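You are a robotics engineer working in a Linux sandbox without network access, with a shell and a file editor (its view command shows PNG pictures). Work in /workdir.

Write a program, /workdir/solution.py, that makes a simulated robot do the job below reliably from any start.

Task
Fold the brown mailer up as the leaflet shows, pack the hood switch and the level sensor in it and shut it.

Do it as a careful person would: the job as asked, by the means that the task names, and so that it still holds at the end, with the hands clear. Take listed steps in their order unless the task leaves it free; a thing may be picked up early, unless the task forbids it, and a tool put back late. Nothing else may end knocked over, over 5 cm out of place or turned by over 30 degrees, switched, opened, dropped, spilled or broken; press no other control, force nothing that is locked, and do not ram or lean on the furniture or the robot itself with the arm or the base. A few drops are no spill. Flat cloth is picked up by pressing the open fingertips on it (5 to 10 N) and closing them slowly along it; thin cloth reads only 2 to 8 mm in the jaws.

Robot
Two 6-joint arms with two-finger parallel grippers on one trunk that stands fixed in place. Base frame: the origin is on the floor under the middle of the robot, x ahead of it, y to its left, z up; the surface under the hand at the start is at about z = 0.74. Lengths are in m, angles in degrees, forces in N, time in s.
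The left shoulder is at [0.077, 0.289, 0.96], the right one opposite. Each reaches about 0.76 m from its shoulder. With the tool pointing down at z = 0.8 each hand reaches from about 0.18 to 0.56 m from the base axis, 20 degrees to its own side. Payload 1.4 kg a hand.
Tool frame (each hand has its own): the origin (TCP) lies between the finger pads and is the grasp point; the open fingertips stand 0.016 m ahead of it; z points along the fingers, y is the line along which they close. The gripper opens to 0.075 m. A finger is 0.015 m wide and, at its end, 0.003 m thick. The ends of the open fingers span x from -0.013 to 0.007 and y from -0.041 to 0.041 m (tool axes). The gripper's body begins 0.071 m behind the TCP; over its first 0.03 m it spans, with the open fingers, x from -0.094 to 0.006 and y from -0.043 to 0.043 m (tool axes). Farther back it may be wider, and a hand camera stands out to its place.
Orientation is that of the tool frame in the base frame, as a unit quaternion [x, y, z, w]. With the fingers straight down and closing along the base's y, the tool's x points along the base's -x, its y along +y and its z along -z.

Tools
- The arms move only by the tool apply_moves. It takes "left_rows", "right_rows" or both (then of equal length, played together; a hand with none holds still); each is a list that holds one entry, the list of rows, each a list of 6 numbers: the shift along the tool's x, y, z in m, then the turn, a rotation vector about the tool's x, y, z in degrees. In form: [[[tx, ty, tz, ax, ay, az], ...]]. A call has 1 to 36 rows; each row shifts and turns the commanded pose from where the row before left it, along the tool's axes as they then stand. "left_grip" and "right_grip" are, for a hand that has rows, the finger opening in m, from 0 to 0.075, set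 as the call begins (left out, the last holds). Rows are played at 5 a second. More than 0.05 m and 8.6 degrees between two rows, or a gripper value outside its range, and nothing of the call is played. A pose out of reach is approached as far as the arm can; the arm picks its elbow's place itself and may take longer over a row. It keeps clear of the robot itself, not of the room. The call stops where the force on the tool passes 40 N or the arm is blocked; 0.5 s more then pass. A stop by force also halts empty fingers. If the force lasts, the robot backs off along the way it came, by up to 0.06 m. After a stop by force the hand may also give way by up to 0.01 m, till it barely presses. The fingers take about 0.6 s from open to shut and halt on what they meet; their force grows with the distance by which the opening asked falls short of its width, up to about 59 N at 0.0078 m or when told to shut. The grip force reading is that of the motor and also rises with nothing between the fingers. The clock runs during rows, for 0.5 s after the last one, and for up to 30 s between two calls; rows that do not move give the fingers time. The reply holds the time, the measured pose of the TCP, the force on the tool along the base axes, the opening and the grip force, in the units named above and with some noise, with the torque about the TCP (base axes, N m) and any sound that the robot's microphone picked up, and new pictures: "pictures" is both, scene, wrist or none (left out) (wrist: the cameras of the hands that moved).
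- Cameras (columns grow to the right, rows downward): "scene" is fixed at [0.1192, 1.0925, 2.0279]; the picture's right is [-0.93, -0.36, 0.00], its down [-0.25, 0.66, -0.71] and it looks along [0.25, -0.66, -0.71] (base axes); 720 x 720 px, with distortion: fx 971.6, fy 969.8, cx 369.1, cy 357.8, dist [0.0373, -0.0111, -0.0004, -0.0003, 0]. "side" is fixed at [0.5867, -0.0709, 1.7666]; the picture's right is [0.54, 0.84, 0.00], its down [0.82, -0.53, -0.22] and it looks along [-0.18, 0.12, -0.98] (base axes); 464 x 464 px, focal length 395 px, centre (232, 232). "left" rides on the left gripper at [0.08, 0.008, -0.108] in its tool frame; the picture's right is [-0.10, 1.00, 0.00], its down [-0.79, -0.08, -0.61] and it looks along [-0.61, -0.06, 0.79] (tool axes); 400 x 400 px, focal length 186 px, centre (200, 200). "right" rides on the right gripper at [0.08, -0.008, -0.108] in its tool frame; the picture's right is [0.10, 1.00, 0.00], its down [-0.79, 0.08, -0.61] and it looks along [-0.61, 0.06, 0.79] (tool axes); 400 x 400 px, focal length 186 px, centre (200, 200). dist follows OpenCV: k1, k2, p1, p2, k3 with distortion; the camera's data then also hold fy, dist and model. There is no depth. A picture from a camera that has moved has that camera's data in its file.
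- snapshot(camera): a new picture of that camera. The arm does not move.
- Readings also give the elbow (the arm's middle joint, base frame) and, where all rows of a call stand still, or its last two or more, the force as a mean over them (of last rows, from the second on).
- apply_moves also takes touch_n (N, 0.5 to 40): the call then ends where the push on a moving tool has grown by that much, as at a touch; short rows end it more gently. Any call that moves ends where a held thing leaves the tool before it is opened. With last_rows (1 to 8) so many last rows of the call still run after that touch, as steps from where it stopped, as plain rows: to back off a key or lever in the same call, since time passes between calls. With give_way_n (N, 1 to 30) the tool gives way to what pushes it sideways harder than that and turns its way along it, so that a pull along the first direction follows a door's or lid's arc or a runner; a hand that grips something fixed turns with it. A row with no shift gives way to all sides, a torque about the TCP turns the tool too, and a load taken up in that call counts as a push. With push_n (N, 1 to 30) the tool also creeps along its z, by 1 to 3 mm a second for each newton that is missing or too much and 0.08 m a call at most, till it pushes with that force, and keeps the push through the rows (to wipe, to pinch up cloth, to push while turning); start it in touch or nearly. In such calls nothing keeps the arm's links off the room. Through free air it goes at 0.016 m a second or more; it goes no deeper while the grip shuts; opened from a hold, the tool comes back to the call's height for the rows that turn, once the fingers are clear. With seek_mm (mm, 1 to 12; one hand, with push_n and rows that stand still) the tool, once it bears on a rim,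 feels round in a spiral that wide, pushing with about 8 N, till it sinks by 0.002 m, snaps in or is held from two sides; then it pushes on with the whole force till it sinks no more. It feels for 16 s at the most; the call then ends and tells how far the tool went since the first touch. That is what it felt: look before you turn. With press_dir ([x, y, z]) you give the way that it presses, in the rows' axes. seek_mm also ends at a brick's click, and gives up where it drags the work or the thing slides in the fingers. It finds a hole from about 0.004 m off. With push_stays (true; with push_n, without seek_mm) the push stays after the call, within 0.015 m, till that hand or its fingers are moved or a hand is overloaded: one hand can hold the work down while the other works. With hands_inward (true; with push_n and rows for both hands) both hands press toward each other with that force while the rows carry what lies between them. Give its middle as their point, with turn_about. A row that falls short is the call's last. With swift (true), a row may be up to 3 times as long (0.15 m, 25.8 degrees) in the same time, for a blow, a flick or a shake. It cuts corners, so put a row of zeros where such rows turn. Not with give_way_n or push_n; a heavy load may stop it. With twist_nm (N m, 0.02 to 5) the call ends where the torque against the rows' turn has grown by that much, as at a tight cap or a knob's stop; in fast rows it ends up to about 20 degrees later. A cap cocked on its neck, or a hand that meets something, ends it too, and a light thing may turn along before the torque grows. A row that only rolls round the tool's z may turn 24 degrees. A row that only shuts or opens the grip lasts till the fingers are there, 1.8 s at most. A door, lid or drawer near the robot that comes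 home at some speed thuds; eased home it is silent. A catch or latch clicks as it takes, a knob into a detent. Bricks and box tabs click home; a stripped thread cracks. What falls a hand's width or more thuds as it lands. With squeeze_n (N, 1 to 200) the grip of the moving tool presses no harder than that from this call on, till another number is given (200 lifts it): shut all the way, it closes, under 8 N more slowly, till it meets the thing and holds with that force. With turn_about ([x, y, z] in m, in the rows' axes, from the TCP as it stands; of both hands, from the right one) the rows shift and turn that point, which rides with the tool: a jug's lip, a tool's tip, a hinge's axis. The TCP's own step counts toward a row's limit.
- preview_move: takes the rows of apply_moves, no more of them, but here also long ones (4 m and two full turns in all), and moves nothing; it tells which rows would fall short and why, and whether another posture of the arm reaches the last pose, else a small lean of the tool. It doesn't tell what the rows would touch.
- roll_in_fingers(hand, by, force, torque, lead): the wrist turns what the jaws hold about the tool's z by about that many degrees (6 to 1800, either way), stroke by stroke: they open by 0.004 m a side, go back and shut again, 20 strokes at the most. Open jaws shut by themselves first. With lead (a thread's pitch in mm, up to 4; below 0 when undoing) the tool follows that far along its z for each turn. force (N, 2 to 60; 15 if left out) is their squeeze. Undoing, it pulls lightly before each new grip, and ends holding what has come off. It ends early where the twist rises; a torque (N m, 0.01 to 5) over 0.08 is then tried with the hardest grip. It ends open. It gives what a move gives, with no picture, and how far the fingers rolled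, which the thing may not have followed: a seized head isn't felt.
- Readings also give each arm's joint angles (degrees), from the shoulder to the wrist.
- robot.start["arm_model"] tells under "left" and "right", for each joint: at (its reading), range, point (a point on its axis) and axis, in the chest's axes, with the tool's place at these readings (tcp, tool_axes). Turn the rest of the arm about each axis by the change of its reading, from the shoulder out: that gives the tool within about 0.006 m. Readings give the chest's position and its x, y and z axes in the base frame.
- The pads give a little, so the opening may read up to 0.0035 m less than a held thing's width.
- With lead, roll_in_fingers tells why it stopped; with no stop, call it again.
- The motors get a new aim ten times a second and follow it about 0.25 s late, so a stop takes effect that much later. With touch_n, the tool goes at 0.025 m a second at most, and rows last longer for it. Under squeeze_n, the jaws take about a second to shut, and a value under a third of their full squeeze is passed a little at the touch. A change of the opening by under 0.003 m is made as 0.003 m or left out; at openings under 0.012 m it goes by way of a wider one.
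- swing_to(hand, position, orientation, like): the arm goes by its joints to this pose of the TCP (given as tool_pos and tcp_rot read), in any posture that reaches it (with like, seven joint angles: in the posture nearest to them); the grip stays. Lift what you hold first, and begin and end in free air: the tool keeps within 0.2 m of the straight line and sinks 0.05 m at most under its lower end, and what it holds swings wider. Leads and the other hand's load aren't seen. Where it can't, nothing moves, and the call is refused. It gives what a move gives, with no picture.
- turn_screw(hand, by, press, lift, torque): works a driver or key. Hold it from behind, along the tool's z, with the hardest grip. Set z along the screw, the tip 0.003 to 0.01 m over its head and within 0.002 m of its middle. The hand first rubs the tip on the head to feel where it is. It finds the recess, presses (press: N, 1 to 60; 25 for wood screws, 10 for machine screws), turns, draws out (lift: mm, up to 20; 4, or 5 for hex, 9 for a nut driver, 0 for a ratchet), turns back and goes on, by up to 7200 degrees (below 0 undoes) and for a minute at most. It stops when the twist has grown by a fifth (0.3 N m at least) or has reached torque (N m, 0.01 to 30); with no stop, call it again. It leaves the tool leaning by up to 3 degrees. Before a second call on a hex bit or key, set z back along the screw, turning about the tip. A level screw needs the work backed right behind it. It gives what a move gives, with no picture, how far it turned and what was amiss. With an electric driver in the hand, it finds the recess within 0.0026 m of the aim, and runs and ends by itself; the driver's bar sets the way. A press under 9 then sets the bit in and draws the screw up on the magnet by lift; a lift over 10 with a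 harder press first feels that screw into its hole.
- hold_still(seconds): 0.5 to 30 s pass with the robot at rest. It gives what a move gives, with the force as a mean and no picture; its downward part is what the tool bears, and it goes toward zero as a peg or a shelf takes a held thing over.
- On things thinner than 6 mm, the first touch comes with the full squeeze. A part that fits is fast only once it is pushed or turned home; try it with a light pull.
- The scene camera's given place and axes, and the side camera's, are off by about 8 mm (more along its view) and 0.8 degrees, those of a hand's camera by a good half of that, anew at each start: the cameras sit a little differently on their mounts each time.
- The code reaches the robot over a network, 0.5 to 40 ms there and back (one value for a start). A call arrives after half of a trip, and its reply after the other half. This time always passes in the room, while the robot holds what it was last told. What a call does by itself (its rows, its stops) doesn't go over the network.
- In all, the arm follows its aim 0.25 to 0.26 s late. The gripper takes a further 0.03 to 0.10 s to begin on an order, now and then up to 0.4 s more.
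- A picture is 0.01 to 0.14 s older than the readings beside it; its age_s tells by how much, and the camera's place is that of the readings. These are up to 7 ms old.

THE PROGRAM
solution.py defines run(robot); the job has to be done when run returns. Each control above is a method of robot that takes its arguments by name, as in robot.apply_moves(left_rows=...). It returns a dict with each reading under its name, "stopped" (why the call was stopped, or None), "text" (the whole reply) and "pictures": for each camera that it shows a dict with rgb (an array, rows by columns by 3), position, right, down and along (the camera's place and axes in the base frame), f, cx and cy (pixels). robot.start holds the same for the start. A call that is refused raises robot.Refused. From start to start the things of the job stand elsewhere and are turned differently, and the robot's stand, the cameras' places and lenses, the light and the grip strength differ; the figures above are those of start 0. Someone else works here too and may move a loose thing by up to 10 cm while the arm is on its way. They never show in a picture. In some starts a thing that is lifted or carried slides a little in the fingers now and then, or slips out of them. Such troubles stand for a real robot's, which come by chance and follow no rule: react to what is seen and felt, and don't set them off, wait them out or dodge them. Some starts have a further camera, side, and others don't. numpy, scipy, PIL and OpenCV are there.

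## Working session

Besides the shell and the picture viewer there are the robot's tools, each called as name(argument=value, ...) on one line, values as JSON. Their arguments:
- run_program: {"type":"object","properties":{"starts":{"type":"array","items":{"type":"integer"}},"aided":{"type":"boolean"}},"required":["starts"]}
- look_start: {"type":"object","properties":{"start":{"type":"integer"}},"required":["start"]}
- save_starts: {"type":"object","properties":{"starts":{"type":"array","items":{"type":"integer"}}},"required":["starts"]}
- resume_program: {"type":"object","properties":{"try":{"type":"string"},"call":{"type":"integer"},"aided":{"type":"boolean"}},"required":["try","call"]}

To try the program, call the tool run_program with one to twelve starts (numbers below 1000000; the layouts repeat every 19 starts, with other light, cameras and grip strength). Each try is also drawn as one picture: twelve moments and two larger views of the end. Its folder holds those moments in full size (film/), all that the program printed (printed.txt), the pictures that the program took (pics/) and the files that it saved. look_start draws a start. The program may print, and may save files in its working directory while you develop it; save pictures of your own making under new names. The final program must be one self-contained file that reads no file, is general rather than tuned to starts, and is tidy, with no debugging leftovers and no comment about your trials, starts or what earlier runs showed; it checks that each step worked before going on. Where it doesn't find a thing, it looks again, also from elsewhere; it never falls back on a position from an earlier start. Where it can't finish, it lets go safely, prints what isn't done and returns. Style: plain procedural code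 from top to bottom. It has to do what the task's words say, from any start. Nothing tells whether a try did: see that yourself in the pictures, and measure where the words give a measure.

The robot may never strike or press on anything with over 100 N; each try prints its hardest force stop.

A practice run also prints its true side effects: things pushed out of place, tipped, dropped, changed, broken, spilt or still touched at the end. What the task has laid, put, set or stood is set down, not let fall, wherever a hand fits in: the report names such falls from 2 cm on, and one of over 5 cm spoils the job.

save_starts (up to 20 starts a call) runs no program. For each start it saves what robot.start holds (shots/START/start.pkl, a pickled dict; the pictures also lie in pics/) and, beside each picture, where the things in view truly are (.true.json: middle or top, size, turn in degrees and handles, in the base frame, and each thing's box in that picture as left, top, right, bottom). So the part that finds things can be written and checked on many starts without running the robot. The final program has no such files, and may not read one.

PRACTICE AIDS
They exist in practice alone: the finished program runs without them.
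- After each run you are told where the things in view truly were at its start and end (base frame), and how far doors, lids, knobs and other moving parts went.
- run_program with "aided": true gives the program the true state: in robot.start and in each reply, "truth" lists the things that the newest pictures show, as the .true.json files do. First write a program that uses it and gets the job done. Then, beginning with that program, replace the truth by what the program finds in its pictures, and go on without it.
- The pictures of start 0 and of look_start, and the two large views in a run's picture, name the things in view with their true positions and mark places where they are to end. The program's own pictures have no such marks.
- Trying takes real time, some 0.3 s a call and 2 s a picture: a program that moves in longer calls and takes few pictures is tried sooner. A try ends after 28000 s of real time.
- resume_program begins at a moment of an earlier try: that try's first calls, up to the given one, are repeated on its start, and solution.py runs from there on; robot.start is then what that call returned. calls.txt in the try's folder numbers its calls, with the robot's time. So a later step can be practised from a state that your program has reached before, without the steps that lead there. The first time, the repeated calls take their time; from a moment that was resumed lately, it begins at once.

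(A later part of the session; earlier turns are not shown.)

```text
truly, parts that move: brown mailer right front ear turns from 90 (shut) to 0 (open) degrees: -0 at the start, -27.6 to 159.7 on the way, 89.4 at the end; brown mailer front wall turns from 90 (shut) to 0 (open) degrees: 0 at the start, 0 to 92.9 on the way, 89.2 at the end; brown mailer right outer wall turns from 90 (shut) to 0 (open) degrees: -0 at the start, -0 to 90.5 on the way, 89.5 at the end; brown mailer right wall top turns from 90 (shut) to 0 (open) degrees: -0 at the start, -0 to 98 on the way, 89.7 at the end; brown mailer left front ear turns from 90 (shut) to 0 (open) degrees: -0 at the start, -29.3 to 155.4 on the way, 89.4 at the end; brown mailer right inner wall turns from 90 (shut) to 0 (open) degrees: -0 at the start, -0 to 106.5 on the way, 89.6 at the end; brown mailer right back ear turns from 90 (shut) to 0 (open) degrees: 0 at the start, -27.9 to 171.8 on the way, 89.4 at the end; brown mailer left outer wall turns from 90 (shut) to 0 (open) degrees: -0 at the start, -0 to 90.5 on the way, 89.5 at the end
The mailer is folded, packed and shut.

start 69: the program ran to its end; ended at 641 s after 408 calls; force stops 0; side effects: none; picture: runs/119_start69/film.png
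truly, at the start (base frame, m): brown mailer middle [0.28, 0.053, 0.741], turned -72.0 degrees; hood switch middle [0.344, 0.392, 0.748], turned -66.0 degrees; brown mailer inside top [0.284, 0.054, 0.743], turned -72.0 degrees; level sensor middle [0.397, -0.223, 0.748], turned -98.0 degrees; brown mailer right wall top middle [0.326, -0.087, 0.741], turned to -0.0 degrees (shut 90.0, open 0.0); brown mailer right outer wall middle [0.317, -0.057, 0.741], turned to -0.0 degrees (shut 90.0, open 0.0); brown mailer left back ear middle [0.319, 0.177, 0.741], turned to 0.0 degrees (shut 90.0, open 0.0); brown mailer right inner wall middle [0.335, -0.115, 0.741], turned to -0.0 degrees (shut 90.0, open 0.0); brown mailer left lid wing middle [0.394, 0.192, 0.741], turned to 0.0 degrees (shut 90.0, open 0.0); brown mailer right back ear middle [0.385, -0.025, 0.741], turned to 0.0 degrees (shut 90.0, open 0.0); brown mailer right front ear middle [0.242, -0.071, 0.741], turned to -0.0 degrees (shut 90.0, open 0.0); brown mailer left outer wall middle [0.244, 0.163, 0.741], turned to -0.0 degrees (shut 90.0, open 0.0); brown mailer left wall top middle [0.235, 0.193, 0.741], turned to -0.0 degrees (shut 90.0, open 0.0); brown mailer back wall middle [0.353, 0.077, 0.741], turned to -0.0 degrees (shut 90.0, open 0.0); brown mailer left inner wall middle [0.225, 0.221, 0.741], turned to -0.0 degrees (shut 90.0, open 0.0); brown mailer lid middle [0.424, 0.1, 0.741], turned to -0.0 degrees (shut 90.0, open 0.0)
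truly, at the end (base frame, m): brown mailer middle [0.4, 0.059, 0.741], turned -93.0 degrees; hood switch middle [0.357, 0.469, 0.748], turned -67.0 degrees; brown mailer inside top [0.404, 0.059, 0.743], turned -93.0 degrees; level sensor middle [0.342, -0.473, 0.748], turned -157.0 degrees; brown mailer left lid wing middle [0.45, 0.153, 0.844], turned to 0.0 degrees (shut 90.0, open 0.0); brown mailer left wall top middle [0.405, 0.144, 0.797], turned to 81.0 degrees (shut 90.0, open 0.0); brown mailer left back ear middle [0.432, 0.143, 0.767], turned to 89.4 degrees (shut 90.0, open 0.0); brown mailer left outer wall middle [0.405, 0.148, 0.769], turned to 89.5 degrees (shut 90.0, open 0.0); brown mailer left inner wall middle [0.404, 0.14, 0.771], turned to 98.1 degrees (shut 90.0, open 0.0); brown mailer right inner wall middle [0.391, -0.117, 0.743], turned to 0.4 degrees (shut 90.0, open 0.0); brown mailer left front ear middle [0.376, 0.146, 0.768], turned to 89.4 degrees (shut 90.0, open 0.0); brown mailer right wall top middle [0.392, -0.088, 0.742], turned to 0.1 degrees (shut 90.0, open 0.0); brown mailer right lid wing middle [0.443, -0.04, 0.844], turned to -9.9 degrees (shut 90.0, open 0.0); brown mailer lid middle [0.445, 0.057, 0.844], turned to 3.5 degrees (shut 90.0, open 0.0); brown mailer right outer wall middle [0.394, -0.057, 0.742], turned to 0.7 degrees (shut 90.0, open 0.0); brown mailer back wall middle [0.449, 0.057, 0.769], turned to 90.5 degrees (shut 90.0, open 0.0)
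truly, parts that move: brown mailer right wall top turns from 90 (shut) to 0 (open) degrees: -0 at the start, -0 to 7.8 on the way, 0.1 at the end; brown mailer right outer wall turns from 90 (shut) to 0 (open) degrees: -0 at the start, -0 to 12.7 on the way, 0.7 at the end; brown mailer left back ear turns from 90 (shut) to 0 (open) degrees: 0 at the start, -31.3 to 172 on the way, 89.4 at the end; brown mailer right inner wall turns from 90 (shut) to 0 (open) degrees: -0 at the start, -0 to 7 on the way, 0.4 at the end; brown mailer left lid wing turns from 90 (shut) to 0 (open) degrees: 0 at the start, -1.4 to 0.5 on the way, 0 at the end; brown mailer right back ear turns from 90 (shut) to 0 (open) degrees: 0 at the start, -27.5 to 172 on the way, 97.4 at the end; brown mailer right front ear turns from 90 (shut) to 0 (open) degrees: -0 at the start, -29.5 to 145.8 on the way, 82.9 at the end; brown mailer left outer wall turns from 90 (shut) to 0 (open) degrees: -0 at the start, -0 to 90.5 on the way, 89.5 at the end
trying again, since the mailer does not look as it should
trying again, since the mailer does not look as it should
trying again, since the mailer does not look as it should
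trying again, since the mailer does not look as it should
Not done: folding the mailer, packing the hood switch, packing the level sensor, shutting the mailer, since the mailer does not look as it should.

start 70: the program ran to its end; ended at 867 s after 544 calls; force stops 0; side effects: none; picture: runs/119_start70/film.png
truly, at the start (base frame, m): brown mailer middle [0.34, -0.037, 0.741], turned -93.0 degrees; hood switch middle [0.396, 0.359, 0.748], turned -58.0 degrees; brown mailer inside top [0.344, -0.037, 0.743], turned -93.0 degrees; level sensor middle [0.442, -0.24, 0.748], turned -94.0 degrees; brown mailer right outer wall middle [0.334, -0.153, 0.741], turned to -0.0 degrees (shut 90.0, open 0.0); brown mailer right wall top middle [0.332, -0.184, 0.741], turned to -0.0 degrees (shut 90.0, open 0.0); brown mailer right back ear middle [0.409, -0.147, 0.741], turned to 0.0 degrees (shut 90.0, open 0.0); brown mailer right inner wall middle [0.331, -0.214, 0.741], turned to -0.0 degrees (shut 90.0, open 0.0); brown mailer right front ear middle [0.259, -0.139, 0.741], turned to -0.0 degrees (shut 90.0, open 0.0); brown mailer right lid wing middle [0.486, -0.142, 0.741], turned to 0.0 degrees (shut 90.0, open 0.0); brown mailer back wall middle [0.417, -0.041, 0.741], turned to -0.0 degrees (shut 90.0, open 0.0); brown mailer left inner wall middle [0.349, 0.139, 0.741], turned to -0.0 degrees (shut 90.0, open 0.0); brown mailer left wall top middle [0.348, 0.11, 0.741], turned to -0.0 degrees (shut 90.0, open 0.0); brown mailer left outer wall middle [0.346, 0.079, 0.741], turned to -0.0 degrees (shut 90.0, open 0.0); brown mailer left front ear middle [0.271, 0.073, 0.741], turned to -0.0 degrees (shut 90.0, open 0.0); brown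 mailer front wall middle [0.264, -0.033, 0.741], turned to 0.0 degrees (shut 90.0, open 0.0)
truly, at the end (base frame, m): brown mailer middle [0.395, 0.041, 0.741], turned -103.0 degrees; hood switch middle [0.407, 0.075, 0.751], turned -13.0 degrees; brown mailer inside top [0.399, 0.04, 0.743], turned -103.0 degrees; level sensor middle [0.385, 0.011, 0.751], turned -165.0 degrees; brown mailer left wall top middle [0.414, 0.124, 0.796], turned to 94.1 degrees (shut 90.0, open 0.0); brown mailer right wall top middle [0.375, -0.042, 0.797], turned to 81.2 degrees (shut 90.0, open 0.0); brown mailer left outer wall middle [0.415, 0.127, 0.769], turned to 89.5 degrees (shut 90.0, open 0.0); brown mailer right outer wall middle [0.375, -0.045, 0.769], turned to 89.6 degrees (shut 90.0, open 0.0); brown mailer left lid wing middle [0.414, 0.116, 0.774], turned to 89.9 degrees (shut 90.0, open 0.0); brown mailer left front ear middle [0.387, 0.13, 0.768], turned to 89.4 degrees (shut 90.0, open 0.0); brown mailer right front ear middle [0.348, -0.036, 0.768], turned to 89.4 degrees (shut 90.0, open 0.0); brown mailer left inner wall middle [0.413, 0.12, 0.769], turned to 85.1 degrees (shut 90.0, open 0.0); brown mailer right lid wing middle [0.378, -0.034, 0.774], turned to 89.9 degrees (shut 90.0, open 0.0); brown mailer right inner wall middle [0.376, -0.038, 0.771], turned to 97.9 degrees (shut 90.0, open 0.0); brown mailer left back ear middle [0.441, 0.117, 0.767], turned to 89.7 degrees (shut 90.0, open 0.0); brown mailer right back ear middle [0.402, -0.048, 0.767], turned to 89.4 degrees (shut 90.0, open 0.0)
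truly, parts that move: brown mailer right outer wall turns from 90 (shut) to 0 (open) degrees: -0 at the start, -0 to 90.5 on the way, 89.6 at the end; brown mailer right wall top turns from 90 (shut) to 0 (open) degrees: -0 at the start, -0 to 98.5 on the way, 81.2 at the end; brown mailer right back ear turns from 90 (shut) to 0 (open) degrees: 0 at the start, -27.3 to 170.2 on the way, 89.4 at the end; brown mailer right inner wall turns from 90 (shut) to 0 (open) degrees: -0 at the start, -0 to 111.9 on the way, 97.9 at the end; brown mailer right front ear turns from 90 (shut) to 0 (open) degrees: -0 at the start, -27.1 to 155.1 on the way, 89.4 at the end; brown mailer right lid wing turns from 90 (shut) to 0 (open) degrees: 0 at the start, -2 to 163.3 on the way, 89.9 at the end; brown mailer back wall turns from 90 (shut) to 0 (open) degrees: -0 at the start, -0 to 146.8 on the way, 91.2 at the end; brown mailer left inner wall turns from 90 (shut) to 0 (open) degrees: -0 at the start, -0 to 112.2 on the way, 85.1 at the end
trying again, since the hinge "right outer" stands at only 80 degrees
The mailer is folded, packed and shut.

start 71: the program ran to its end; ended at 774 s after 496 calls; force stops 0; side effects: none; picture: runs/119_start71/film.png
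truly, at the start (base frame, m): brown mailer middle [0.397, 0.078, 0.741], turned -122.0 degrees; hood switch middle [0.502, 0.39, 0.748], turned -83.0 degrees; brown mailer inside top [0.4, 0.076, 0.743], turned -122.0 degrees; level sensor middle [0.457, -0.229, 0.748], turned -83.0 degrees; brown mailer right inner wall middle [0.304, -0.072, 0.741], turned to -0.0 degrees (shut 90.0, open 0.0); brown mailer right wall top middle [0.32, -0.047, 0.741], turned to -0.0 degrees (shut 90.0, open 0.0); brown mailer right outer wall middle [0.336, -0.02, 0.741], turned to -0.0 degrees (shut 90.0, open 0.0); brown mailer right back ear middle [0.405, -0.051, 0.741], turned to 0.0 degrees (shut 90.0, open 0.0); brown mailer right front ear middle [0.277, 0.028, 0.741], turned to -0.0 degrees (shut 90.0, open 0.0); brown mailer right lid wing middle [0.475, -0.084, 0.741], turned to 0.0 degrees (shut 90.0, open 0.0); brown mailer back wall middle [0.462, 0.038, 0.741], turned to -0.0 degrees (shut 90.0, open 0.0); brown mailer left front ear middle [0.389, 0.208, 0.741], turned to -0.0 degrees (shut 90.0, open 0.0); brown mailer front wall middle [0.332, 0.118, 0.741], turned to 0.0 degrees (shut 90.0, open 0.0); brown mailer lid middle [0.526, -0.001, 0.741], turned to -0.0 degrees (shut 90.0, open 0.0); brown mailer left wall top middle [0.474, 0.203, 0.741], turned to -0.0 degrees (shut 90.0, open 0.0); brown mailer left outer wall middle [0.458, 0.177, 0.741], turned to -0.0 degrees (shut 90.0, open 0.0)
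truly, at the end (base frame, m): brown mailer middle [0.404, -0.035, 0.741], turned -79.0 degrees; hood switch middle [0.4, 0.001, 0.751], turned 11.0 degrees; level sensor middle [0.407, -0.067, 0.751], turned -16.0 degrees; brown mailer left wall top middle [0.388, 0.048, 0.797], turned to 82.9 degrees (shut 90.0, open 0.0); brown mailer right wall top middle [0.421, -0.119, 0.796], turned to 93.9 degrees (shut 90.0, open 0.0); brown mailer left outer wall middle [0.387, 0.051, 0.769], turned to 89.5 degrees (shut 90.0, open 0.0); brown mailer right outer wall middle [0.422, -0.122, 0.769], turned to 89.5 degrees (shut 90.0, open 0.0); brown mailer right front ear middle [0.393, -0.124, 0.768], turned to 89.4 degrees (shut 90.0, open 0.0); brown mailer left lid wing middle [0.391, 0.041, 0.774], turned to 88.9 degrees (shut 90.0, open 0.0); brown mailer left inner wall middle [0.389, 0.044, 0.771], turned to 96.3 degrees (shut 90.0, open 0.0); brown mailer left front ear middle [0.36, 0.043, 0.768], turned to 89.4 degrees (shut 90.0, open 0.0); brown mailer right inner wall middle [0.42, -0.115, 0.769], turned to 85.3 degrees (shut 90.0, open 0.0); brown mailer left back ear middle [0.415, 0.053, 0.767], turned to 89.4 degrees (shut 90.0, open 0.0); brown mailer lid middle [0.405, -0.035, 0.794], turned to 91.5 degrees (shut 90.0, open 0.0); brown mailer front wall middle [0.356, -0.045, 0.769], turned to 89.2 degrees (shut 90.0, open 0.0); brown mailer tuck flap middle [0.359, -0.044, 0.768], turned to 88.0 degrees (shut 90.0, open 0.0)
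truly, parts that move: brown mailer right inner wall turns from 90 (shut) to 0 (open) degrees: -0 at the start, -0 to 111.2 on the way, 85.3 at the end; brown mailer right wall top turns from 90 (shut) to 0 (open) degrees: -0 at the start, -0 to 99.1 on the way, 93.9 at the end; brown mailer right outer wall turns from 90 (shut) to 0 (open) degrees: -0 at the start, -0 to 90.5 on the way, 89.5 at the end; brown mailer right back ear turns from 90 (shut) to 0 (open) degrees: 0 at the start, -26.9 to 172 on the way, 89.4 at the end; brown mailer right front ear turns from 90 (shut) to 0 (open) degrees: -0 at the start, -29 to 147.8 on the way, 89.4 at the end; brown mailer right lid wing turns from 90 (shut) to 0 (open) degrees: 0 at the start, -31 to 163.8 on the way, 89.2 at the end; brown mailer back wall turns from 90 (shut) to 0 (open) degrees: -0 at the start, -0 to 147.1 on the way, 91.2 at the end; brown mailer left front ear turns from 90 (shut) to 0 (open) degrees: -0 at the start, -27.2 to 157.6 on the way, 89.4 at the end
The mailer is folded, packed and shut.

start 72: the program ran to its end; ended at 890 s after 574 calls; force stops 0; side effects: none; picture: runs/119_start72/film.png
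truly, at the start (base frame, m): brown mailer middle [0.297, -0.065, 0.741], turned -112.0 degrees; hood switch middle [0.437, 0.271, 0.748], turned -98.0 degrees; brown mailer inside top [0.301, -0.067, 0.743], turned -112.0 degrees; level sensor middle [0.29, -0.327, 0.748], turned -116.0 degrees; brown mailer left wall top middle [0.353, 0.07, 0.741], turned to -0.0 degrees (shut 90.0, open 0.0); brown mailer left inner wall middle [0.365, 0.098, 0.741], turned to -0.0 degrees (shut 90.0, open 0.0); brown mailer left outer wall middle [0.341, 0.042, 0.741], turned to -0.0 degrees (shut 90.0, open 0.0); brown mailer left front ear middle [0.268, 0.061, 0.741], turned to -0.0 degrees (shut 90.0, open 0.0); brown mailer left back ear middle [0.407, 0.004, 0.741], turned to 0.0 degrees (shut 90.0, open 0.0); brown mailer right back ear middle [0.326, -0.192, 0.741], turned to 0.0 degrees (shut 90.0, open 0.0); brown mailer right lid wing middle [0.4, -0.213, 0.741], turned to 0.0 degrees (shut 90.0, open 0.0); brown mailer right outer wall middle [0.253, -0.173, 0.741], turned to -0.0 degrees (shut 90.0, open 0.0); brown mailer right wall top middle [0.241, -0.201, 0.741], turned to -0.0 degrees (shut 90.0, open 0.0); brown mailer front wall middle [0.227, -0.036, 0.741], turned to 0.0 degrees (shut 90.0, open 0.0); brown mailer right inner wall middle [0.23, -0.229, 0.741], turned to -0.0 degrees (shut 90.0, open 0.0); brown mailer back wall middle [0.368, -0.095, 0.741], turned to -0.0 degrees (shut 90.0, open 0.0)
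truly, at the end (base frame, m): brown mailer middle [0.394, 0.024, 0.741], turned -105.0 degrees; hood switch middle [0.405, 0.059, 0.751], turned -16.0 degrees; level sensor middle [0.377, -0.002, 0.751], turned -42.0 degrees; brown mailer right wall top middle [0.373, -0.058, 0.797], turned to 87.6 degrees (shut 90.0, open 0.0); brown mailer left wall top middle [0.416, 0.106, 0.796], turned to 93.9 degrees (shut 90.0, open 0.0); brown mailer right outer wall middle [0.372, -0.062, 0.769], turned to 89.5 degrees (shut 90.0, open 0.0); brown mailer left outer wall middle [0.417, 0.11, 0.769], turned to 89.5 degrees (shut 90.0, open 0.0); brown mailer right front ear middle [0.345, -0.051, 0.768], turned to 89.4 degrees (shut 90.0, open 0.0); brown mailer right lid wing middle [0.376, -0.051, 0.774], turned to 90.2 degrees (shut 90.0, open 0.0); brown mailer left front ear middle [0.389, 0.114, 0.768], turned to 89.4 degrees (shut 90.0, open 0.0); brown mailer right inner wall middle [0.373, -0.055, 0.77], turned to 91.6 degrees (shut 90.0, open 0.0); brown mailer left lid wing middle [0.415, 0.098, 0.774], turned to 89.9 degrees (shut 90.0, open 0.0); brown mailer left inner wall middle [0.415, 0.103, 0.769], turned to 85.4 degrees (shut 90.0, open 0.0); brown mailer right back ear middle [0.399, -0.065, 0.767], turned to 89.4 degrees (shut 90.0, open 0.0); brown mailer left back ear middle [0.442, 0.099, 0.767], turned to 89.6 degrees (shut 90.0, open 0.0); brown mailer lid middle [0.395, 0.024, 0.794], turned to 91.5 degrees (shut 90.0, open 0.0)
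truly, parts that move: brown mailer left wall top turns from 90 (shut) to 0 (open) degrees: -0 at the start, -0 to 99.1 on the way, 93.9 at the end; brown mailer left inner wall turns from 90 (shut) to 0 (open) degrees: -0 at the start, -0 to 111.5 on the way, 85.4 at the end; brown mailer left outer wall turns from 90 (shut) to 0 (open) degrees: -0 at the start, -0 to 90.5 on the way, 89.5 at the end; brown mailer left front ear turns from 90 (shut) to 0 (open) degrees: -0 at the start, -28.9 to 157.2 on the way, 89.4 at the end; brown mailer left back ear turns from 90 (shut) to 0 (open) degrees: 0 at the start, -28.5 to 171.6 on the way, 89.6 at the end; brown mailer right back ear turns from 90 (shut) to 0 (open) degrees: 0 at the start, -31 to 170.4 on the way, 89.4 at the end; brown mailer right lid wing turns from 90 (shut) to 0 (open) degrees: 0 at the start, -1.8 to 162.8 on the way, 90.2 at the end; brown mailer right outer wall turns from 90 (shut) to 0 (open) degrees: -0 at the start, -0 to 90.5 on the way, 89.5 at the end
trying again, since the hinge "right outer" stands at only 66 degrees
The mailer is folded, packed and shut.

start 73: the program ran to its end; ended at 734 s after 363 calls; force stops 0; side effects: none; picture: runs/119_start73/film.png
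truly, at the start (base frame, m): brown mailer middle [0.26, 0.023, 0.741], turned -101.0 degrees; hood switch middle [0.403, 0.282, 0.748], turned -93.0 degrees; brown mailer inside top [0.264, 0.023, 0.743], turned -101.0 degrees; level sensor middle [0.275, -0.333, 0.748], turned -116.0 degrees; brown mailer right back ear middle [0.314, -0.095, 0.741], turned to 0.0 degrees (shut 90.0, open 0.0); brown mailer right outer wall middle [0.238, -0.091, 0.741], turned to -0.0 degrees (shut 90.0, open 0.0); brown mailer right lid wing middle [0.391, -0.1, 0.741], turned to 0.0 degrees (shut 90.0, open 0.0); brown mailer right wall top middle [0.233, -0.121, 0.741], turned to -0.0 degrees (shut 90.0, open 0.0); brown mailer right inner wall middle [0.227, -0.15, 0.741], turned to -0.0 degrees (shut 90.0, open 0.0); brown mailer back wall middle [0.335, 0.009, 0.741], turned to -0.0 degrees (shut 90.0, open 0.0); brown mailer lid middle [0.409, -0.005, 0.741], turned to -0.0 degrees (shut 90.0, open 0.0); brown mailer right front ear middle [0.167, -0.067, 0.741], turned to -0.0 degrees (shut 90.0, open 0.0); brown mailer tuck flap middle [0.479, -0.018, 0.741], turned to -0.0 degrees (shut 90.0, open 0.0); brown mailer front wall middle [0.185, 0.038, 0.741], turned to 0.0 degrees (shut 90.0, open 0.0); brown mailer left back ear middle [0.353, 0.114, 0.741], turned to 0.0 degrees (shut 90.0, open 0.0); brown mailer left lid wing middle [0.427, 0.09, 0.741], turned to 0.0 degrees (shut 90.0, open 0.0)
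truly, at the end (base frame, m): brown mailer middle [0.352, -0.089, 0.79], turned -99.0 degrees; hood switch middle [0.356, 0.484, 0.748], turned -65.0 degrees; brown mailer inside top [0.355, -0.09, 0.786], turned -99.0 degrees; level sensor middle [0.356, -0.466, 0.748], turned -144.0 degrees; brown mailer right front ear middle [0.36, -0.177, 0.824], turned to 87.3 degrees (shut 90.0, open 0.0); brown mailer left inner wall middle [0.383, 0.085, 0.79], turned to 1.2 degrees (shut 90.0, open 0.0); brown mailer right inner wall middle [0.327, -0.264, 0.79], turned to -0.1 degrees (shut 90.0, open 0.0); brown mailer right wall top middle [0.331, -0.235, 0.79], turned to -0.0 degrees (shut 90.0, open 0.0); brown mailer left front ear middle [0.386, -0.008, 0.824], turned to 88.6 degrees (shut 90.0, open 0.0); brown mailer left wall top middle [0.376, 0.056, 0.79], turned to 1.1 degrees (shut 90.0, open 0.0); brown mailer right outer wall middle [0.335, -0.204, 0.79], turned to 1.0 degrees (shut 90.0, open 0.0); brown mailer left outer wall middle [0.371, 0.025, 0.79], turned to 1.4 degrees (shut 90.0, open 0.0); brown mailer front wall middle [0.368, -0.092, 0.845], turned to 86.4 degrees (shut 90.0, open 0.0); brown mailer right lid wing middle [0.437, -0.2, 0.774], turned to -10.9 degrees (shut 90.0, open 0.0); brown mailer right back ear middle [0.376, -0.176, 0.763], turned to 97.0 degrees (shut 90.0, open 0.0); brown mailer tuck flap middle [0.497, -0.112, 0.828], turned to 0.4 degrees (shut 90.0, open 0.0)
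truly, parts that move: brown mailer right back ear turns from 90 (shut) to 0 (open) degrees: 0 at the start, -25.5 to 171.5 on the way, 97 at the end; brown mailer right outer wall turns from 90 (shut) to 0 (open) degrees: -0 at the start, -0 to 4.3 on the way, 1 at the end; brown mailer right lid wing turns from 90 (shut) to 0 (open) degrees: 0 at the start, -27.2 to 0.1 on the way, -10.9 at the end; brown mailer right wall top turns from 90 (shut) to 0 (open) degrees: -0 at the start, -0 to -0 on the way, -0 at the end; brown mailer right inner wall turns from 90 (shut) to 0 (open) degrees: -0 at the start, -0.1 to -0 on the way, -0.1 at the end; brown mailer back wall turns from 90 (shut) to 0 (open) degrees: -0 at the start, -0 to 146.5 on the way, 78 at the end; brown mailer lid turns from 90 (shut) to 0 (open) degrees: -0 at the start, -0.4 to 87.5 on the way, 47 at the end; brown mailer right front ear turns from 90 (shut) to 0 (open) degrees: -0 at the start, -29.5 to 154 on the way, 87.3 at the end
#140 STOP stopped in row 5 (right hand): the arm was blocked; the commanded pose is now the measured one
trying again, since stopped in row 5 (right hand): the arm was blocked; the commanded pose is now the measured one
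trying again, since the mailer does not look as it should
trying again, since the mailer does not look as it should
trying again, since the mailer does not look as it should
trying again, since the mailer does not look as it should
Not done: folding the mailer, packing the hood switch, packing the level sensor, shutting the mailer, since the mailer does not look as it should.

start 75: the program ran to its end; ended at 941 s after 606 calls; force stops 0; side effects: none; picture: runs/119_start75/film.png
truly, at the start (base frame, m): brown mailer middle [0.273, -0.097, 0.741], turned -49.0 degrees; hood switch middle [0.312, 0.273, 0.748], turned -56.0 degrees; brown mailer inside top [0.276, -0.095, 0.743], turned -49.0 degrees; level sensor middle [0.406, -0.36, 0.748], turned -89.0 degrees; brown mailer left back ear middle [0.261, 0.032, 0.741], turned to 0.0 degrees (shut 90.0, open 0.0); brown mailer left lid wing middle [0.325, 0.075, 0.741], turned to 0.0 degrees (shut 90.0, open 0.0); brown mailer right wall top middle [0.369, -0.208, 0.741], turned to -0.0 degrees (shut 90.0, open 0.0); brown mailer right inner wall middle [0.389, -0.231, 0.741], turned to -0.0 degrees (shut 90.0, open 0.0); brown mailer right outer wall middle [0.349, -0.185, 0.741], turned to -0.0 degrees (shut 90.0, open 0.0); brown mailer right front ear middle [0.286, -0.227, 0.741], turned to -0.0 degrees (shut 90.0, open 0.0); brown mailer left outer wall middle [0.197, -0.009, 0.741], turned to -0.0 degrees (shut 90.0, open 0.0); brown mailer left wall top middle [0.177, 0.014, 0.741], turned to -0.0 degrees (shut 90.0, open 0.0); brown mailer left inner wall middle [0.158, 0.037, 0.741], turned to -0.0 degrees (shut 90.0, open 0.0); brown mailer right back ear middle [0.399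, -0.128, 0.741], turned to 0.0 degrees (shut 90.0, open 0.0); brown mailer back wall middle [0.331, -0.047, 0.741], turned to -0.0 degrees (shut 90.0, open 0.0); brown mailer lid middle [0.388, 0.002, 0.741], turned to -0.0 degrees (shut 90.0, open 0.0)
truly, at the end (base frame, m): brown mailer middle [0.393, 0.036, 0.741], turned -103.0 degrees; hood switch middle [0.405, 0.072, 0.751], turned -13.0 degrees; level sensor middle [0.379, 0.01, 0.751], turned -43.0 degrees; brown mailer right wall top middle [0.374, -0.047, 0.797], turned to 81.7 degrees (shut 90.0, open 0.0); brown mailer left wall top middle [0.412, 0.119, 0.796], turned to 93.3 degrees (shut 90.0, open 0.0); brown mailer right outer wall middle [0.373, -0.05, 0.769], turned to 89.5 degrees (shut 90.0, open 0.0); brown mailer left outer wall middle [0.413, 0.123, 0.769], turned to 89.5 degrees (shut 90.0, open 0.0); brown mailer right front ear middle [0.346, -0.04, 0.768], turned to 89.4 degrees (shut 90.0, open 0.0); brown mailer right lid wing middle [0.376, -0.039, 0.774], turned to 89.0 degrees (shut 90.0, open 0.0); brown mailer right inner wall middle [0.374, -0.043, 0.771], turned to 97.5 degrees (shut 90.0, open 0.0); brown mailer left lid wing middle [0.411, 0.109, 0.775], turned to 95.6 degrees (shut 90.0, open 0.0); brown mailer left inner wall middle [0.411, 0.116, 0.769], turned to 85.9 degrees (shut 90.0, open 0.0); brown mailer right back ear middle [0.4, -0.053, 0.767], turned to 89.4 degrees (shut 90.0, open 0.0); brown mailer left back ear middle [0.439, 0.113, 0.767], turned to 89.9 degrees (shut 90.0, open 0.0); brown mailer lid middle [0.393, 0.036, 0.794], turned to 91.5 degrees (shut 90.0, open 0.0); brown mailer front wall middle [0.345, 0.048, 0.769], turned to 89.2 degrees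 (shut 90.0, open 0.0)
truly, parts that move: brown mailer left back ear turns from 90 (shut) to 0 (open) degrees: 0 at the start, -27.9 to 172 on the way, 89.9 at the end; brown mailer left lid wing turns from 90 (shut) to 0 (open) degrees: 0 at the start, -30.9 to 168.2 on the way, 95.6 at the end; brown mailer right wall top turns from 90 (shut) to 0 (open) degrees: -0 at the start, -0 to 98.3 on the way, 81.7 at the end; brown mailer right inner wall turns from 90 (shut) to 0 (open) degrees: -0 at the start, -0 to 112.4 on the way, 97.5 at the end; brown mailer right outer wall turns from 90 (shut) to 0 (open) degrees: -0 at the start, -0 to 90.6 on the way, 89.5 at the end; brown mailer right front ear turns from 90 (shut) to 0 (open) degrees: -0 at the start, -27 to 161.8 on the way, 89.4 at the end; brown mailer left outer wall turns from 90 (shut) to 0 (open) degrees: -0 at the start, -0 to 90.5 on the way, 89.5 at the end; brown mailer left wall top turns from 90 (shut) to 0 (open) degrees: -0 at the start, -0 to 98.9 on the way, 93.3 at the end
trying again, since the tab of the right side wall has not clicked
trying again, since the hinge "left wing" stands at only 78 degrees
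The mailer is folded, packed and shut.

start 82: the program ran to its end; ended at 1267 s after 807 calls; force stops 0; side effects: none; picture: runs/119_start82/film.png
truly, at the start (base frame, m): brown mailer middle [0.443, 0.048, 0.741], turned -52.0 degrees; hood switch middle [0.443, 0.412, 0.748], turned -104.0 degrees; brown mailer inside top [0.446, 0.05, 0.743], turned -52.0 degrees; level sensor middle [0.597, -0.2, 0.748], turned -77.0 degrees; brown mailer left wall top middle [0.352, 0.163, 0.741], turned to -0.0 degrees (shut 90.0, open 0.0); brown mailer left inner wall middle [0.334, 0.187, 0.741], turned to -0.0 degrees (shut 90.0, open 0.0); brown mailer left outer wall middle [0.372, 0.139, 0.741], turned to -0.0 degrees (shut 90.0, open 0.0); brown mailer left back ear middle [0.437, 0.178, 0.741], turned to 0.0 degrees (shut 90.0, open 0.0); brown mailer left front ear middle [0.319, 0.085, 0.741], turned to -0.0 degrees (shut 90.0, open 0.0); brown mailer left lid wing middle [0.503, 0.218, 0.741], turned to 0.0 degrees (shut 90.0, open 0.0); brown mailer back wall middle [0.504, 0.095, 0.741], turned to -0.0 degrees (shut 90.0, open 0.0); brown mailer front wall middle [0.383, 0.001, 0.741], turned to 0.0 degrees (shut 90.0, open 0.0); brown mailer lid middle [0.562, 0.141, 0.741], turned to -0.0 degrees (shut 90.0, open 0.0); brown mailer tuck flap middle [0.618, 0.186, 0.741], turned to -0.0 degrees (shut 90.0, open 0.0); brown mailer right back ear middle [0.568, 0.011, 0.741], turned to 0.0 degrees (shut 90.0, open 0.0); brown mailer right outer wall middle [0.515, -0.043, 0.741], turned to -0.0 degrees (shut 90.0, open 0.0)
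truly, at the end (base frame, m): brown mailer middle [0.394, -0.022, 0.741], turned -75.0 degrees; hood switch middle [0.379, 0.007, 0.751], turned -163.0 degrees; brown mailer inside top [0.398, -0.021, 0.743], turned -75.0 degrees; level sensor middle [0.395, -0.047, 0.751], turned -14.0 degrees; brown mailer right wall top middle [0.416, -0.105, 0.796], turned to 94.0 degrees (shut 90.0, open 0.0); brown mailer left wall top middle [0.372, 0.06, 0.797], turned to 80.5 degrees (shut 90.0, open 0.0); brown mailer right outer wall middle [0.416, -0.108, 0.769], turned to 89.5 degrees (shut 90.0, open 0.0); brown mailer right front ear middle [0.388, -0.112, 0.768], turned to 89.4 degrees (shut 90.0, open 0.0); brown mailer right lid wing middle [0.415, -0.097, 0.774], turned to 89.3 degrees (shut 90.0, open 0.0); brown mailer right inner wall middle [0.415, -0.101, 0.769], turned to 85.2 degrees (shut 90.0, open 0.0); brown mailer left outer wall middle [0.371, 0.063, 0.769], turned to 89.6 degrees (shut 90.0, open 0.0); brown mailer left lid wing middle [0.375, 0.053, 0.774], turned to 89.1 degrees (shut 90.0, open 0.0); brown mailer left front ear middle [0.345, 0.053, 0.768], turned to 89.4 degrees (shut 90.0, open 0.0); brown mailer right back ear middle [0.442, -0.097, 0.767], turned to 89.8 degrees (shut 90.0, open 0.0); brown mailer left inner wall middle [0.373, 0.056, 0.771], turned to 98.6 degrees (shut 90.0, open 0.0); brown mailer left back ear middle [0.398, 0.067, 0.767], turned to 89.4 degrees (shut 90.0, open 0.0)
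truly, parts that move: brown mailer left wall top turns from 90 (shut) to 0 (open) degrees: -0 at the start, -0.6 to 98.8 on the way, 80.5 at the end; brown mailer left inner wall turns from 90 (shut) to 0 (open) degrees: -0 at the start, -0.4 to 112.1 on the way, 98.6 at the end; brown mailer left outer wall turns from 90 (shut) to 0 (open) degrees: -0 at the start, -1.7 to 90.5 on the way, 89.6 at the end; brown mailer left back ear turns from 90 (shut) to 0 (open) degrees: 0 at the start, -18.2 to 172 on the way, 89.4 at the end; brown mailer left front ear turns from 90 (shut) to 0 (open) degrees: -0 at the start, -25.9 to 162.6 on the way, 89.4 at the end; brown mailer left lid wing turns from 90 (shut) to 0 (open) degrees: 0 at the start, -1.7 to 161.9 on the way, 89.1 at the end; brown mailer back wall turns from 90 (shut) to 0 (open) degrees: -0 at the start, -0 to 142.9 on the way, 91.2 at the end; brown mailer front wall turns from 90 (shut) to 0 (open) degrees: 0 at the start, 0 to 92.9 on the way, 89.2 at the end
trying again, since the hinge "left outer" stands at only -2 degrees
trying again, since the hinge "left outer" stands at only -3 degrees
trying again, since the hinge "left outer" stands at only -3 degrees
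trying again, since the hinge "left outer" stands at only 71 degrees
The mailer is folded, packed and shut.

start 83: the program ran to its end; ended at 716 s after 344 calls; force stops 0; side effects: none; picture: runs/119_start83/film.png
truly, at the start (base frame, m): brown mailer middle [0.466, 0.094, 0.741], turned -124.0 degrees; hood switch middle [0.555, 0.365, 0.748], turned -69.0 degrees; brown mailer inside top [0.47, 0.092, 0.743], turned -124.0 degrees; level sensor middle [0.519, -0.228, 0.748], turned -107.0 degrees; brown mailer right inner wall middle [0.367, -0.052, 0.741], turned to -0.0 degrees (shut 90.0, open 0.0); brown mailer left front ear middle [0.464, 0.224, 0.741], turned to -0.0 degrees (shut 90.0, open 0.0)
truly, at the end (base frame, m): brown mailer middle [0.372, -0.093, 0.79], turned -102.0 degrees; hood switch middle [0.477, 0.484, 0.748], turned -9.0 degrees; brown mailer inside top [0.374, -0.094, 0.786], turned -102.0 degrees; level sensor middle [0.446, -0.474, 0.748], turned -159.0 degrees; brown mailer right front ear middle [0.376, -0.183, 0.823], turned to 83.6 degrees (shut 90.0, open 0.0); brown mailer right inner wall middle [0.337, -0.267, 0.79], turned to 1.0 degrees (shut 90.0, open 0.0); brown mailer left inner wall middle [0.428, 0.073, 0.793], turned to 0.8 degrees (shut 90.0, open 0.0); brown mailer right wall top middle [0.342, -0.237, 0.79], turned to 0.9 degrees (shut 90.0, open 0.0); brown mailer right outer wall middle [0.348, -0.207, 0.79], turned to 0.0 degrees (shut 90.0, open 0.0); brown mailer left wall top middle [0.415, 0.046, 0.792], turned to 0.7 degrees (shut 90.0, open 0.0); brown mailer left front ear middle [0.411, -0.014, 0.823], turned to 88.9 degrees (shut 90.0, open 0.0); brown mailer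 front wall middle [0.391, -0.097, 0.844], turned to 87.5 degrees (shut 90.0, open 0.0); brown mailer left outer wall middle [0.402, 0.018, 0.791], turned to 13.3 degrees (shut 90.0, open 0.0); brown mailer right lid wing middle [0.447, -0.208, 0.774], turned to -7.5 degrees (shut 90.0, open 0.0); brown mailer right back ear middle [0.388, -0.181, 0.763], turned to 97.3 degrees (shut 90.0, open 0.0); brown mailer tuck flap middle [0.513, -0.123, 0.827], turned to 0.6 degrees (shut 90.0, open 0.0)
truly, parts that move: brown mailer right inner wall turns from 90 (shut) to 0 (open) degrees: -0 at the start, -0.1 to 1.3 on the way, 1 at the end; brown mailer left front ear turns from 90 (shut) to 0 (open) degrees: -0 at the start, -27.4 to 158.5 on the way, 88.9 at the end; brown mailer front wall turns from 90 (shut) to 0 (open) degrees: 0 at the start, -0.1 to 92.9 on the way, 87.5 at the end; brown mailer right front ear turns from 90 (shut) to 0 (open) degrees: -0 at the start, -29 to 145.8 on the way, 83.6 at the end; brown mailer right wall top turns from 90 (shut) to 0 (open) degrees: -0 at the start, -0 to 2.1 on the way, 0.9 at the end; brown mailer right outer wall turns from 90 (shut) to 0 (open) degrees: -0 at the start, -0.7 to 3 on the way, 0 at the end; brown mailer right back ear turns from 90 (shut) to 0 (open) degrees: 0 at the start, -23.8 to 171.8 on the way, 97.3 at the end; brown mailer left outer wall turns from 90 (shut) to 0 (open) degrees: -0 at the start, -0 to 20.8 on the way, 13.3 at the end
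trying again, since the mailer does not look as it should
trying again, since the mailer does not look as it should
trying again, since the mailer does not look as it should
trying again, since the mailer does not look as it should
Not done: folding the mailer, packing the hood switch, packing the level sensor, shutting the mailer, since the mailer does not look as it should.

start 84: the program ran to its end; ended at 708 s after 346 calls; force stops 0; side effects: none; picture: runs/119_start84/film.png
truly, at the start (base frame, m): brown mailer middle [0.309, -0.019, 0.741], turned -100.0 degrees; hood switch middle [0.293, 0.318, 0.748], turned -94.0 degrees; brown mailer inside top [0.313, -0.02, 0.743], turned -100.0 degrees; level sensor middle [0.37, -0.275, 0.748], turned -117.0 degrees; brown mailer right back ear middle [0.365, -0.137, 0.741], turned to 0.0 degrees (shut 90.0, open 0.0); brown mailer left inner wall middle [0.338, 0.155, 0.741], turned to -0.0 degrees (shut 90.0, open 0.0); brown mailer left wall top middle [0.333, 0.125, 0.741], turned to -0.0 degrees (shut 90.0, open 0.0); brown mailer right wall top middle [0.284, -0.164, 0.741], turned to -0.0 degrees (shut 90.0, open 0.0); brown mailer right outer wall middle [0.29, -0.134, 0.741], turned to -0.0 degrees (shut 90.0, open 0.0); brown mailer right inner wall middle [0.279, -0.194, 0.741], turned to -0.0 degrees (shut 90.0, open 0.0); brown mailer right lid wing middle [0.442, -0.14, 0.741], turned to 0.0 degrees (shut 90.0, open 0.0); brown mailer left outer wall middle [0.328, 0.095, 0.741], turned to -0.0 degrees (shut 90.0, open 0.0); brown mailer left back ear middle [0.401, 0.073, 0.741], turned to 0.0 degrees (shut 90.0, open 0.0); brown mailer left front ear middle [0.253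, 0.098, 0.741], turned to -0.0 degrees (shut 90.0, open 0.0); brown mailer back wall middle [0.384, -0.032, 0.741], turned to -0.0 degrees (shut 90.0, open 0.0); brown mailer right front ear middle [0.217, -0.112, 0.741], turned to -0.0 degrees (shut 90.0, open 0.0)
truly, at the end (base frame, m): brown mailer middle [0.355, 0.074, 0.788], turned -81.0 degrees; hood switch middle [0.338, 0.473, 0.748], turned -69.0 degrees; brown mailer inside top [0.358, 0.075, 0.785], turned -81.0 degrees; level sensor middle [0.356, -0.468, 0.748], turned -143.0 degrees; brown mailer left front ear middle [0.358, 0.163, 0.825], turned to 84.2 degrees (shut 90.0, open 0.0); brown mailer left inner wall middle [0.328, 0.249, 0.789], turned to -0.0 degrees (shut 90.0, open 0.0); brown mailer right front ear middle [0.385, -0.007, 0.825], turned to 89.3 degrees (shut 90.0, open 0.0); brown mailer left wall top middle [0.333, 0.22, 0.789], turned to -0.0 degrees (shut 90.0, open 0.0); brown mailer right wall top middle [0.419, -0.039, 0.803], turned to 43.1 degrees (shut 90.0, open 0.0); brown mailer left outer wall middle [0.337, 0.189, 0.789], turned to 1.0 degrees (shut 90.0, open 0.0); brown mailer right inner wall middle [0.423, -0.011, 0.806], turned to 70.9 degrees (shut 90.0, open 0.0); brown mailer right outer wall middle [0.392, -0.026, 0.795], turned to 52.0 degrees (shut 90.0, open 0.0); brown mailer front wall middle [0.365, 0.076, 0.845], turned to 86.6 degrees (shut 90.0, open 0.0); brown mailer left lid wing middle [0.446, 0.187, 0.772], turned to -9.5 degrees (shut 90.0, open 0.0); brown mailer left back ear middle [0.383, 0.162, 0.763], turned to 96.6 degrees (shut 90.0, open 0.0); brown mailer tuck flap middle [0.51, 0.099, 0.822], turned to -1.0 degrees (shut 90.0,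 open 0.0)
truly, parts that move: brown mailer right back ear turns from 90 (shut) to 0 (open) degrees: 0 at the start, -31.4 to 171.6 on the way, 84.7 at the end; brown mailer left inner wall turns from 90 (shut) to 0 (open) degrees: -0 at the start, -0 to -0 on the way, -0 at the end; brown mailer left wall top turns from 90 (shut) to 0 (open) degrees: -0 at the start, -0 to 0.1 on the way, -0 at the end; brown mailer right wall top turns from 90 (shut) to 0 (open) degrees: -0 at the start, -0 to 79.6 on the way, 43.1 at the end; brown mailer right outer wall turns from 90 (shut) to 0 (open) degrees: -0 at the start, -0 to 90.5 on the way, 52 at the end; brown mailer right inner wall turns from 90 (shut) to 0 (open) degrees: -0 at the start, -0 to 119.9 on the way, 70.9 at the end; brown mailer right lid wing turns from 90 (shut) to 0 (open) degrees: 0 at the start, -1.4 to 0.4 on the way, -1.3 at the end; brown mailer left outer wall turns from 90 (shut) to 0 (open) degrees: -0 at the start, -0 to 3.4 on the way, 1 at the end
trying again, since the mailer does not look as it should
trying again, since the mailer does not look as it should
trying again, since the mailer does not look as it should
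trying again, since the mailer does not look as it should
Not done: folding the mailer, packing the hood switch, packing the level sensor, shutting the mailer, since the mailer does not look as it should.
```

```bash
cd /workdir; for s in 66 67 84 73 83 69; do echo == $s; awk '/^-- side/{p=1} p' runs/119_start$s/log.txt | cut -c1-170 | head -$([ $s = 69 ] && echo 13 || echo 7); done
```

```text
== 66
-- sider 207
#211 363s  0.83 [409 61 1] e[2 11 -0.1] B=89/88 lid=-1/-1 lfe=88/83 lw=-1/6 rfe=80/76 rw=-1/3
#219 380s F 0.81 [411 62 1] e[2 11 -0.0] F=87/86 lfe=88/83 lw=-2/4 rfe=80/75 ro=0/6
#225 391s  0.68 [409 69 1] e[2 8 0.3] B=85/85 tuck=-0/4 lfe=88/83 lw=-1/5 lt=1/-4 rfe=80/75 ro=8/5 rt=5/7 ri=4/8
#267 462s ro 0.41 [366 76 4] e[6 15 1.4] base=14/2 B=62/80 lid=44/4 tuck=-1/7 lw=-2/5 li=1/5 rfe=85/75 rbe=85/98 ro=70/46 rt=38/90 ri=70/90
#272 469s ro 0.28 [330 82 4] e[45 6 1.5] base=40/2 F=83/76 B=63/84 lid=64/7 tuck=-1/6 lw=-2/5 li=1/5 rt=38/90 ri=70/90
trying again, since the mailer does not look as it should
== 67
-- sider 188
#192 337s  0.85 [422 69 3] e[1 -1 -0.3] rbe=97/86
#200 354s F 0.85 [424 69 3] e[0 -0 -0.2] F=87/87 lt=0/4 rbe=97/87
#206 365s  0.82 [425 75 4] e[1 -2 -0.2] lw=-4/2 ro=8/5 rt=4/5 ri=4/6
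#253 445s ro 0.31 [333 82 6] e[53 39 -3.8] base=59/0 B=68/81 lid=77/-2 lw=-4/2 lo=1/-7 rbe=84/87 rw=-3/3 ro=57/90 rt=42/90 ri=72/90
#258 452s ro 0.29 [330 83 6] e[81 6 1.8] base=65/-0 B=68/92 lid=82/6 lw=-4/2 rt=42/90 ri=72/90
trying again, since the mailer does not look as it should
== 84
-- sider 190
#194 336s  0.88 [418 53 1] e[0 -0 -0.2] rbe=97/92
#202 354s F 0.82 [418 53 0] e[0 -1 -0.2] F=87/88 rbe=97/92
#208 364s  0.82 [421 59 1] e[-1 -2 -0.2] ro=7/5 rt=4/4 ri=4/6
#253 444s ro 0.20 [331 71 5] e[51 -5 34.2] base=50/0 B=68/89 lid=67/-0 lo=1/-4 rfe=89/91 rbe=85/91 ro=52/117 rt=43/90 ri=71/90
#258 451s ro 0.27 [327 73 5] e[63 -5 1.1] base=58/0 B=68/89 lid=74/-0 li=-0/4 rt=43/90 ri=71/90
trying again, since the mailer does not look as it should
== 73
-- sidel 208
#212 358s  0.90 [410 -62 -1] e[-2 -11 -0.3]
#220 375s F 0.88 [411 -64 -2] e[-3 -11 -0.3] F=87/87 lbe=97/90
#226 386s  0.80 [410 -70 -3] e[-1 -10 -0.6] lbe=97/90 lo=8/5 lt=5/6 li=4/5
#270 472s lo 0.25 [333 -89 -9] e[62 -14 -3.9] base=79/1 B=78/84 lid=87/2 lbe=97/90 lo=-2/72 lt=1/90 li=1/90
#275 479s lo 0.40 [331 -89 -8] e[97 -72 0.9] base=79/0 F=86/77 B=78/95 lid=87/8 lbe=97/90 lt=1/89 li=1/89 ri=-0/5
trying again, since the mailer does not look as it should
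== 83
-- sidel 189
#193 336s  0.92 [424 -65 -3] e[-0 -2 -0.1] lbe=97/93 rw=-4/0
#201 353s F 0.88 [425 -65 -4] e[-0 -2 -0.1] F=87/86 lbe=97/93 rw=-4/0
#207 364s  0.82 [428 -73 -5] e[-3 -3 -0.1] lo=7/7 lt=4/4 li=4/4 rw=-4/1
#251 456s lo 0.22 [345 -93 -10] e[45 51 3.6] base=81/0 F=93/85 B=82/86 lid=86/6 lo=21/89 lt=1/90 li=1/90 rw=-4/1
#256 463s lo 0.35 [344 -93 -9] e[100 18 -1.6] base=81/0 F=93/80 lid=86/4 lbe=97/93 lt=1/90 li=1/90 rw=-4/1 ro=1/-5
trying again, since the mailer does not look as it should
== 69
-- sidel 204
#208 356s  0.87 [406 -54 -2] e[1 -1 0.1] B=90/89 lid=-1/-1 lfe=91/86
#216 373s F 0.84 [408 -53 -3] e[-0 -1 0.1] F=87/87 lfe=91/87 rw=-4/1
#222 384s  0.81 [409 -58 -4] e[-1 -0 -0.1] B=86/85 lo=8/7 lt=5/4 li=4/5 rw=-4/2
#246 427s lo 0.74 [413 -60 -6] e[-1 0 -0.4] B=91/88 lid=3/8 lbe=89/95 lo=90/92 lt=81/89 li=98/91 rw=-4/2
-- sider 246
#252 434s  0.83 [413 -60 -6] e[0 1 0.0] lt=81/90 li=98/89 rw=-10/-8
#260 445s  0.80 [412 54 1] e[-1 2 0.1] lt=81/90 li=98/89 rfe=83/79
#266 456s  0.28 [405 55 0] e[1 -5 0.1] base=14/1 lid=9/-7 lt=81/90 li=98/89 rfe=83/79 ro=4/11 rt=3/6
#268 456s  0.29 [405 55 0] e[1 -5 0.1] base=14/1 lid=9/-7 lt=81/90 li=98/89 ro=4/11
trying again, since the mailer does not look as it should
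#282 471s ro,rt,ri,ro,rt,ri 0.84 [413 55 -4] e[1 1 -0.2] base=0/-0 lid=3/4 lt=81/90 li=98/89 ro=1/-0
#285 478s  0.84 [413 55 -4] e[-0 1 -0.0] lt=81/90 li=98/89
```

```bash
cd /workdir && for s in 68 71 70 72 75 82; do echo == $s; awk '/^-- side/{p++} p==1' runs/119_start$s/log.txt | cut -c1-150 | head -$([ $s = 82 ] && echo 12 || echo 6); done; cat dev/mv.py
```

```text
== 68
-- sider 180
#184 331s  0.89 [425 47 2] e[2 2 0.0] rbe=97/92
#192 348s F 0.88 [427 48 3] e[3 1 0.1] F=87/87 rbe=97/93
#198 359s  0.82 [428 51 4] e[0 1 0.2] B=86/86 ro=8/8 rt=4/3 ri=4/4
#221 398s ro 0.76 [431 53 6] e[2 -0 0.4] B=91/89 lw=-4/0 rbe=89/92 ro=90/96 rt=89/88 ri=90/91
== 71
-- sidel 196
#200 347s  0.86 [415 -57 -2] e[-2 2 -0.0]
#208 364s F 0.86 [418 -59 -3] e[-3 1 -0.3] F=87/87
#214 374s  0.80 [422 -65 -5] e[-3 -0 -0.1] lo=8/7 lt=5/5 li=4/6
#237 414s lo 0.80 [423 -70 -7] e[-2 3 -0.4] B=91/89 lid=3/6 lfe=89/82 lbe=89/94 lo=90/97 lt=83/90 li=96/90
== 70
-- sider 182
#186 329s  0.88 [427 53 2] e[1 -3 -0.2] li=-0/4
#194 346s F 0.85 [429 55 2] e[-0 -3 0.1] F=87/88 li=-0/5 rbe=96/92
#200 357s  0.81 [433 61 4] e[-3 -4 -0.5] ro=6/6 rt=4/3 ri=4/2
#244 431s ro 0.82 [434 64 5] e[-2 -4 0.3] B=92/89 lid=3/5 li=-0/6 rfe=89/80 rbe=89/91 ro=90/80 rt=57/84 ri=106/89
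trying again, since the hinge "right outer" stands at only 80 degrees
== 72
-- sider 203
#207 354s  0.89 [412 65 3] e[-0 4 0.2]
#215 371s F 0.86 [414 67 4] e[-1 5 0.1] F=87/87 rbe=96/91
#221 382s  0.84 [415 73 5] e[-1 3 0.1] B=88/86 lw=-4/0 ro=8/7 rt=4/3 ri=3/4
#266 458s ro 0.81 [416 77 6] e[-1 2 0.6] B=93/90 lid=2/5 rbe=89/91 ro=66/66 rt=48/88 ri=67/90
trying again, since the hinge "right outer" stands at only 66 degrees
== 75
-- sider 204
#208 359s  0.87 [391 75 5] e[-1 -1 -0.1]
#216 376s F 0.84 [393 74 5] e[-0 -2 -0.1] F=87/88 rbe=97/93
#222 387s  0.79 [396 80 6] e[-2 -0 -0.2] B=87/83 lid=-0/4 lw=-2/5 ro=6/5 rt=4/3 ri=4/4
#266 460s ro 0.71 [396 83 7] e[-2 -1 0.4] B=93/89 lid=1/6 lw=-2/3 rfe=89/90 rbe=89/94 ro=52/94 rt=52/88 ri=65/90
trying again, since the tab of the right side wall has not clicked
== 82
-- sidel 188
#192 330s  0.88 [415 -38 -0] e[-1 -1 0.2] B=90/89 lid=-1/3 lfe=92/87 rfe=87/83
#200 348s F 0.90 [417 -38 -1] e[-1 -1 -0.2] F=86/86 lid=-1/4 lfe=92/88 rfe=87/83
#206 359s  0.82 [417 -37 -2] e[-4 -2 -0.1] B=86/82 lid=1/6 lbe=97/93 rfe=87/83
#251 438s lo 0.80 [420 -38 -4] e[-1 0 -0.2] B=93/90 lbe=91/92 lt=-0/88 rfe=87/82 rw=-2/3
trying again, since the hinge "left outer" stands at only -2 degrees
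#265 454s lo,lt,li,lo,lt,li 0.87 [418 -38 -4] e[-1 0 -0.3] lt=-0/-25 li=-0/32
#268 461s  0.87 [418 -38 -4] e[-2 1 -0.3] lt=-0/-25 li=-0/31
#276 470s  0.86 [422 -42 0] e[-2 0 -0.0] B=89/88
#282 481s  0.77 [418 -43 -0] e[-3 -2 0.0] B=86/83 li=-0/31
#326 557s lo 0.75 [417 -46 -2] e[-1 -0 -0.1] B=93/89 lid=1/5 lbe=86/89 lo=1/-3 lt=-0/88 rfe=87/82 rw=-1/5
trying again, since the hinge "left outer" stands at only -3 degrees
import sys,pickle,numpy as np
for m in pickle.load(open(f'/workdir/runs/{sys.argv[1]}/moves.pkl','rb')):
    if set(m['who'])&set(sys.argv[2:]): print('#%d'%m['n'],m['h'][0],m['who'][1],(m['e']*1000).round().astype(int).tolist(),np.degrees(m['q']-m['want']).round().astype(int).tolist(),'w%.1f/%.0f'%(m['w']*1000,m['gf']),round(m['load'][2]))
```

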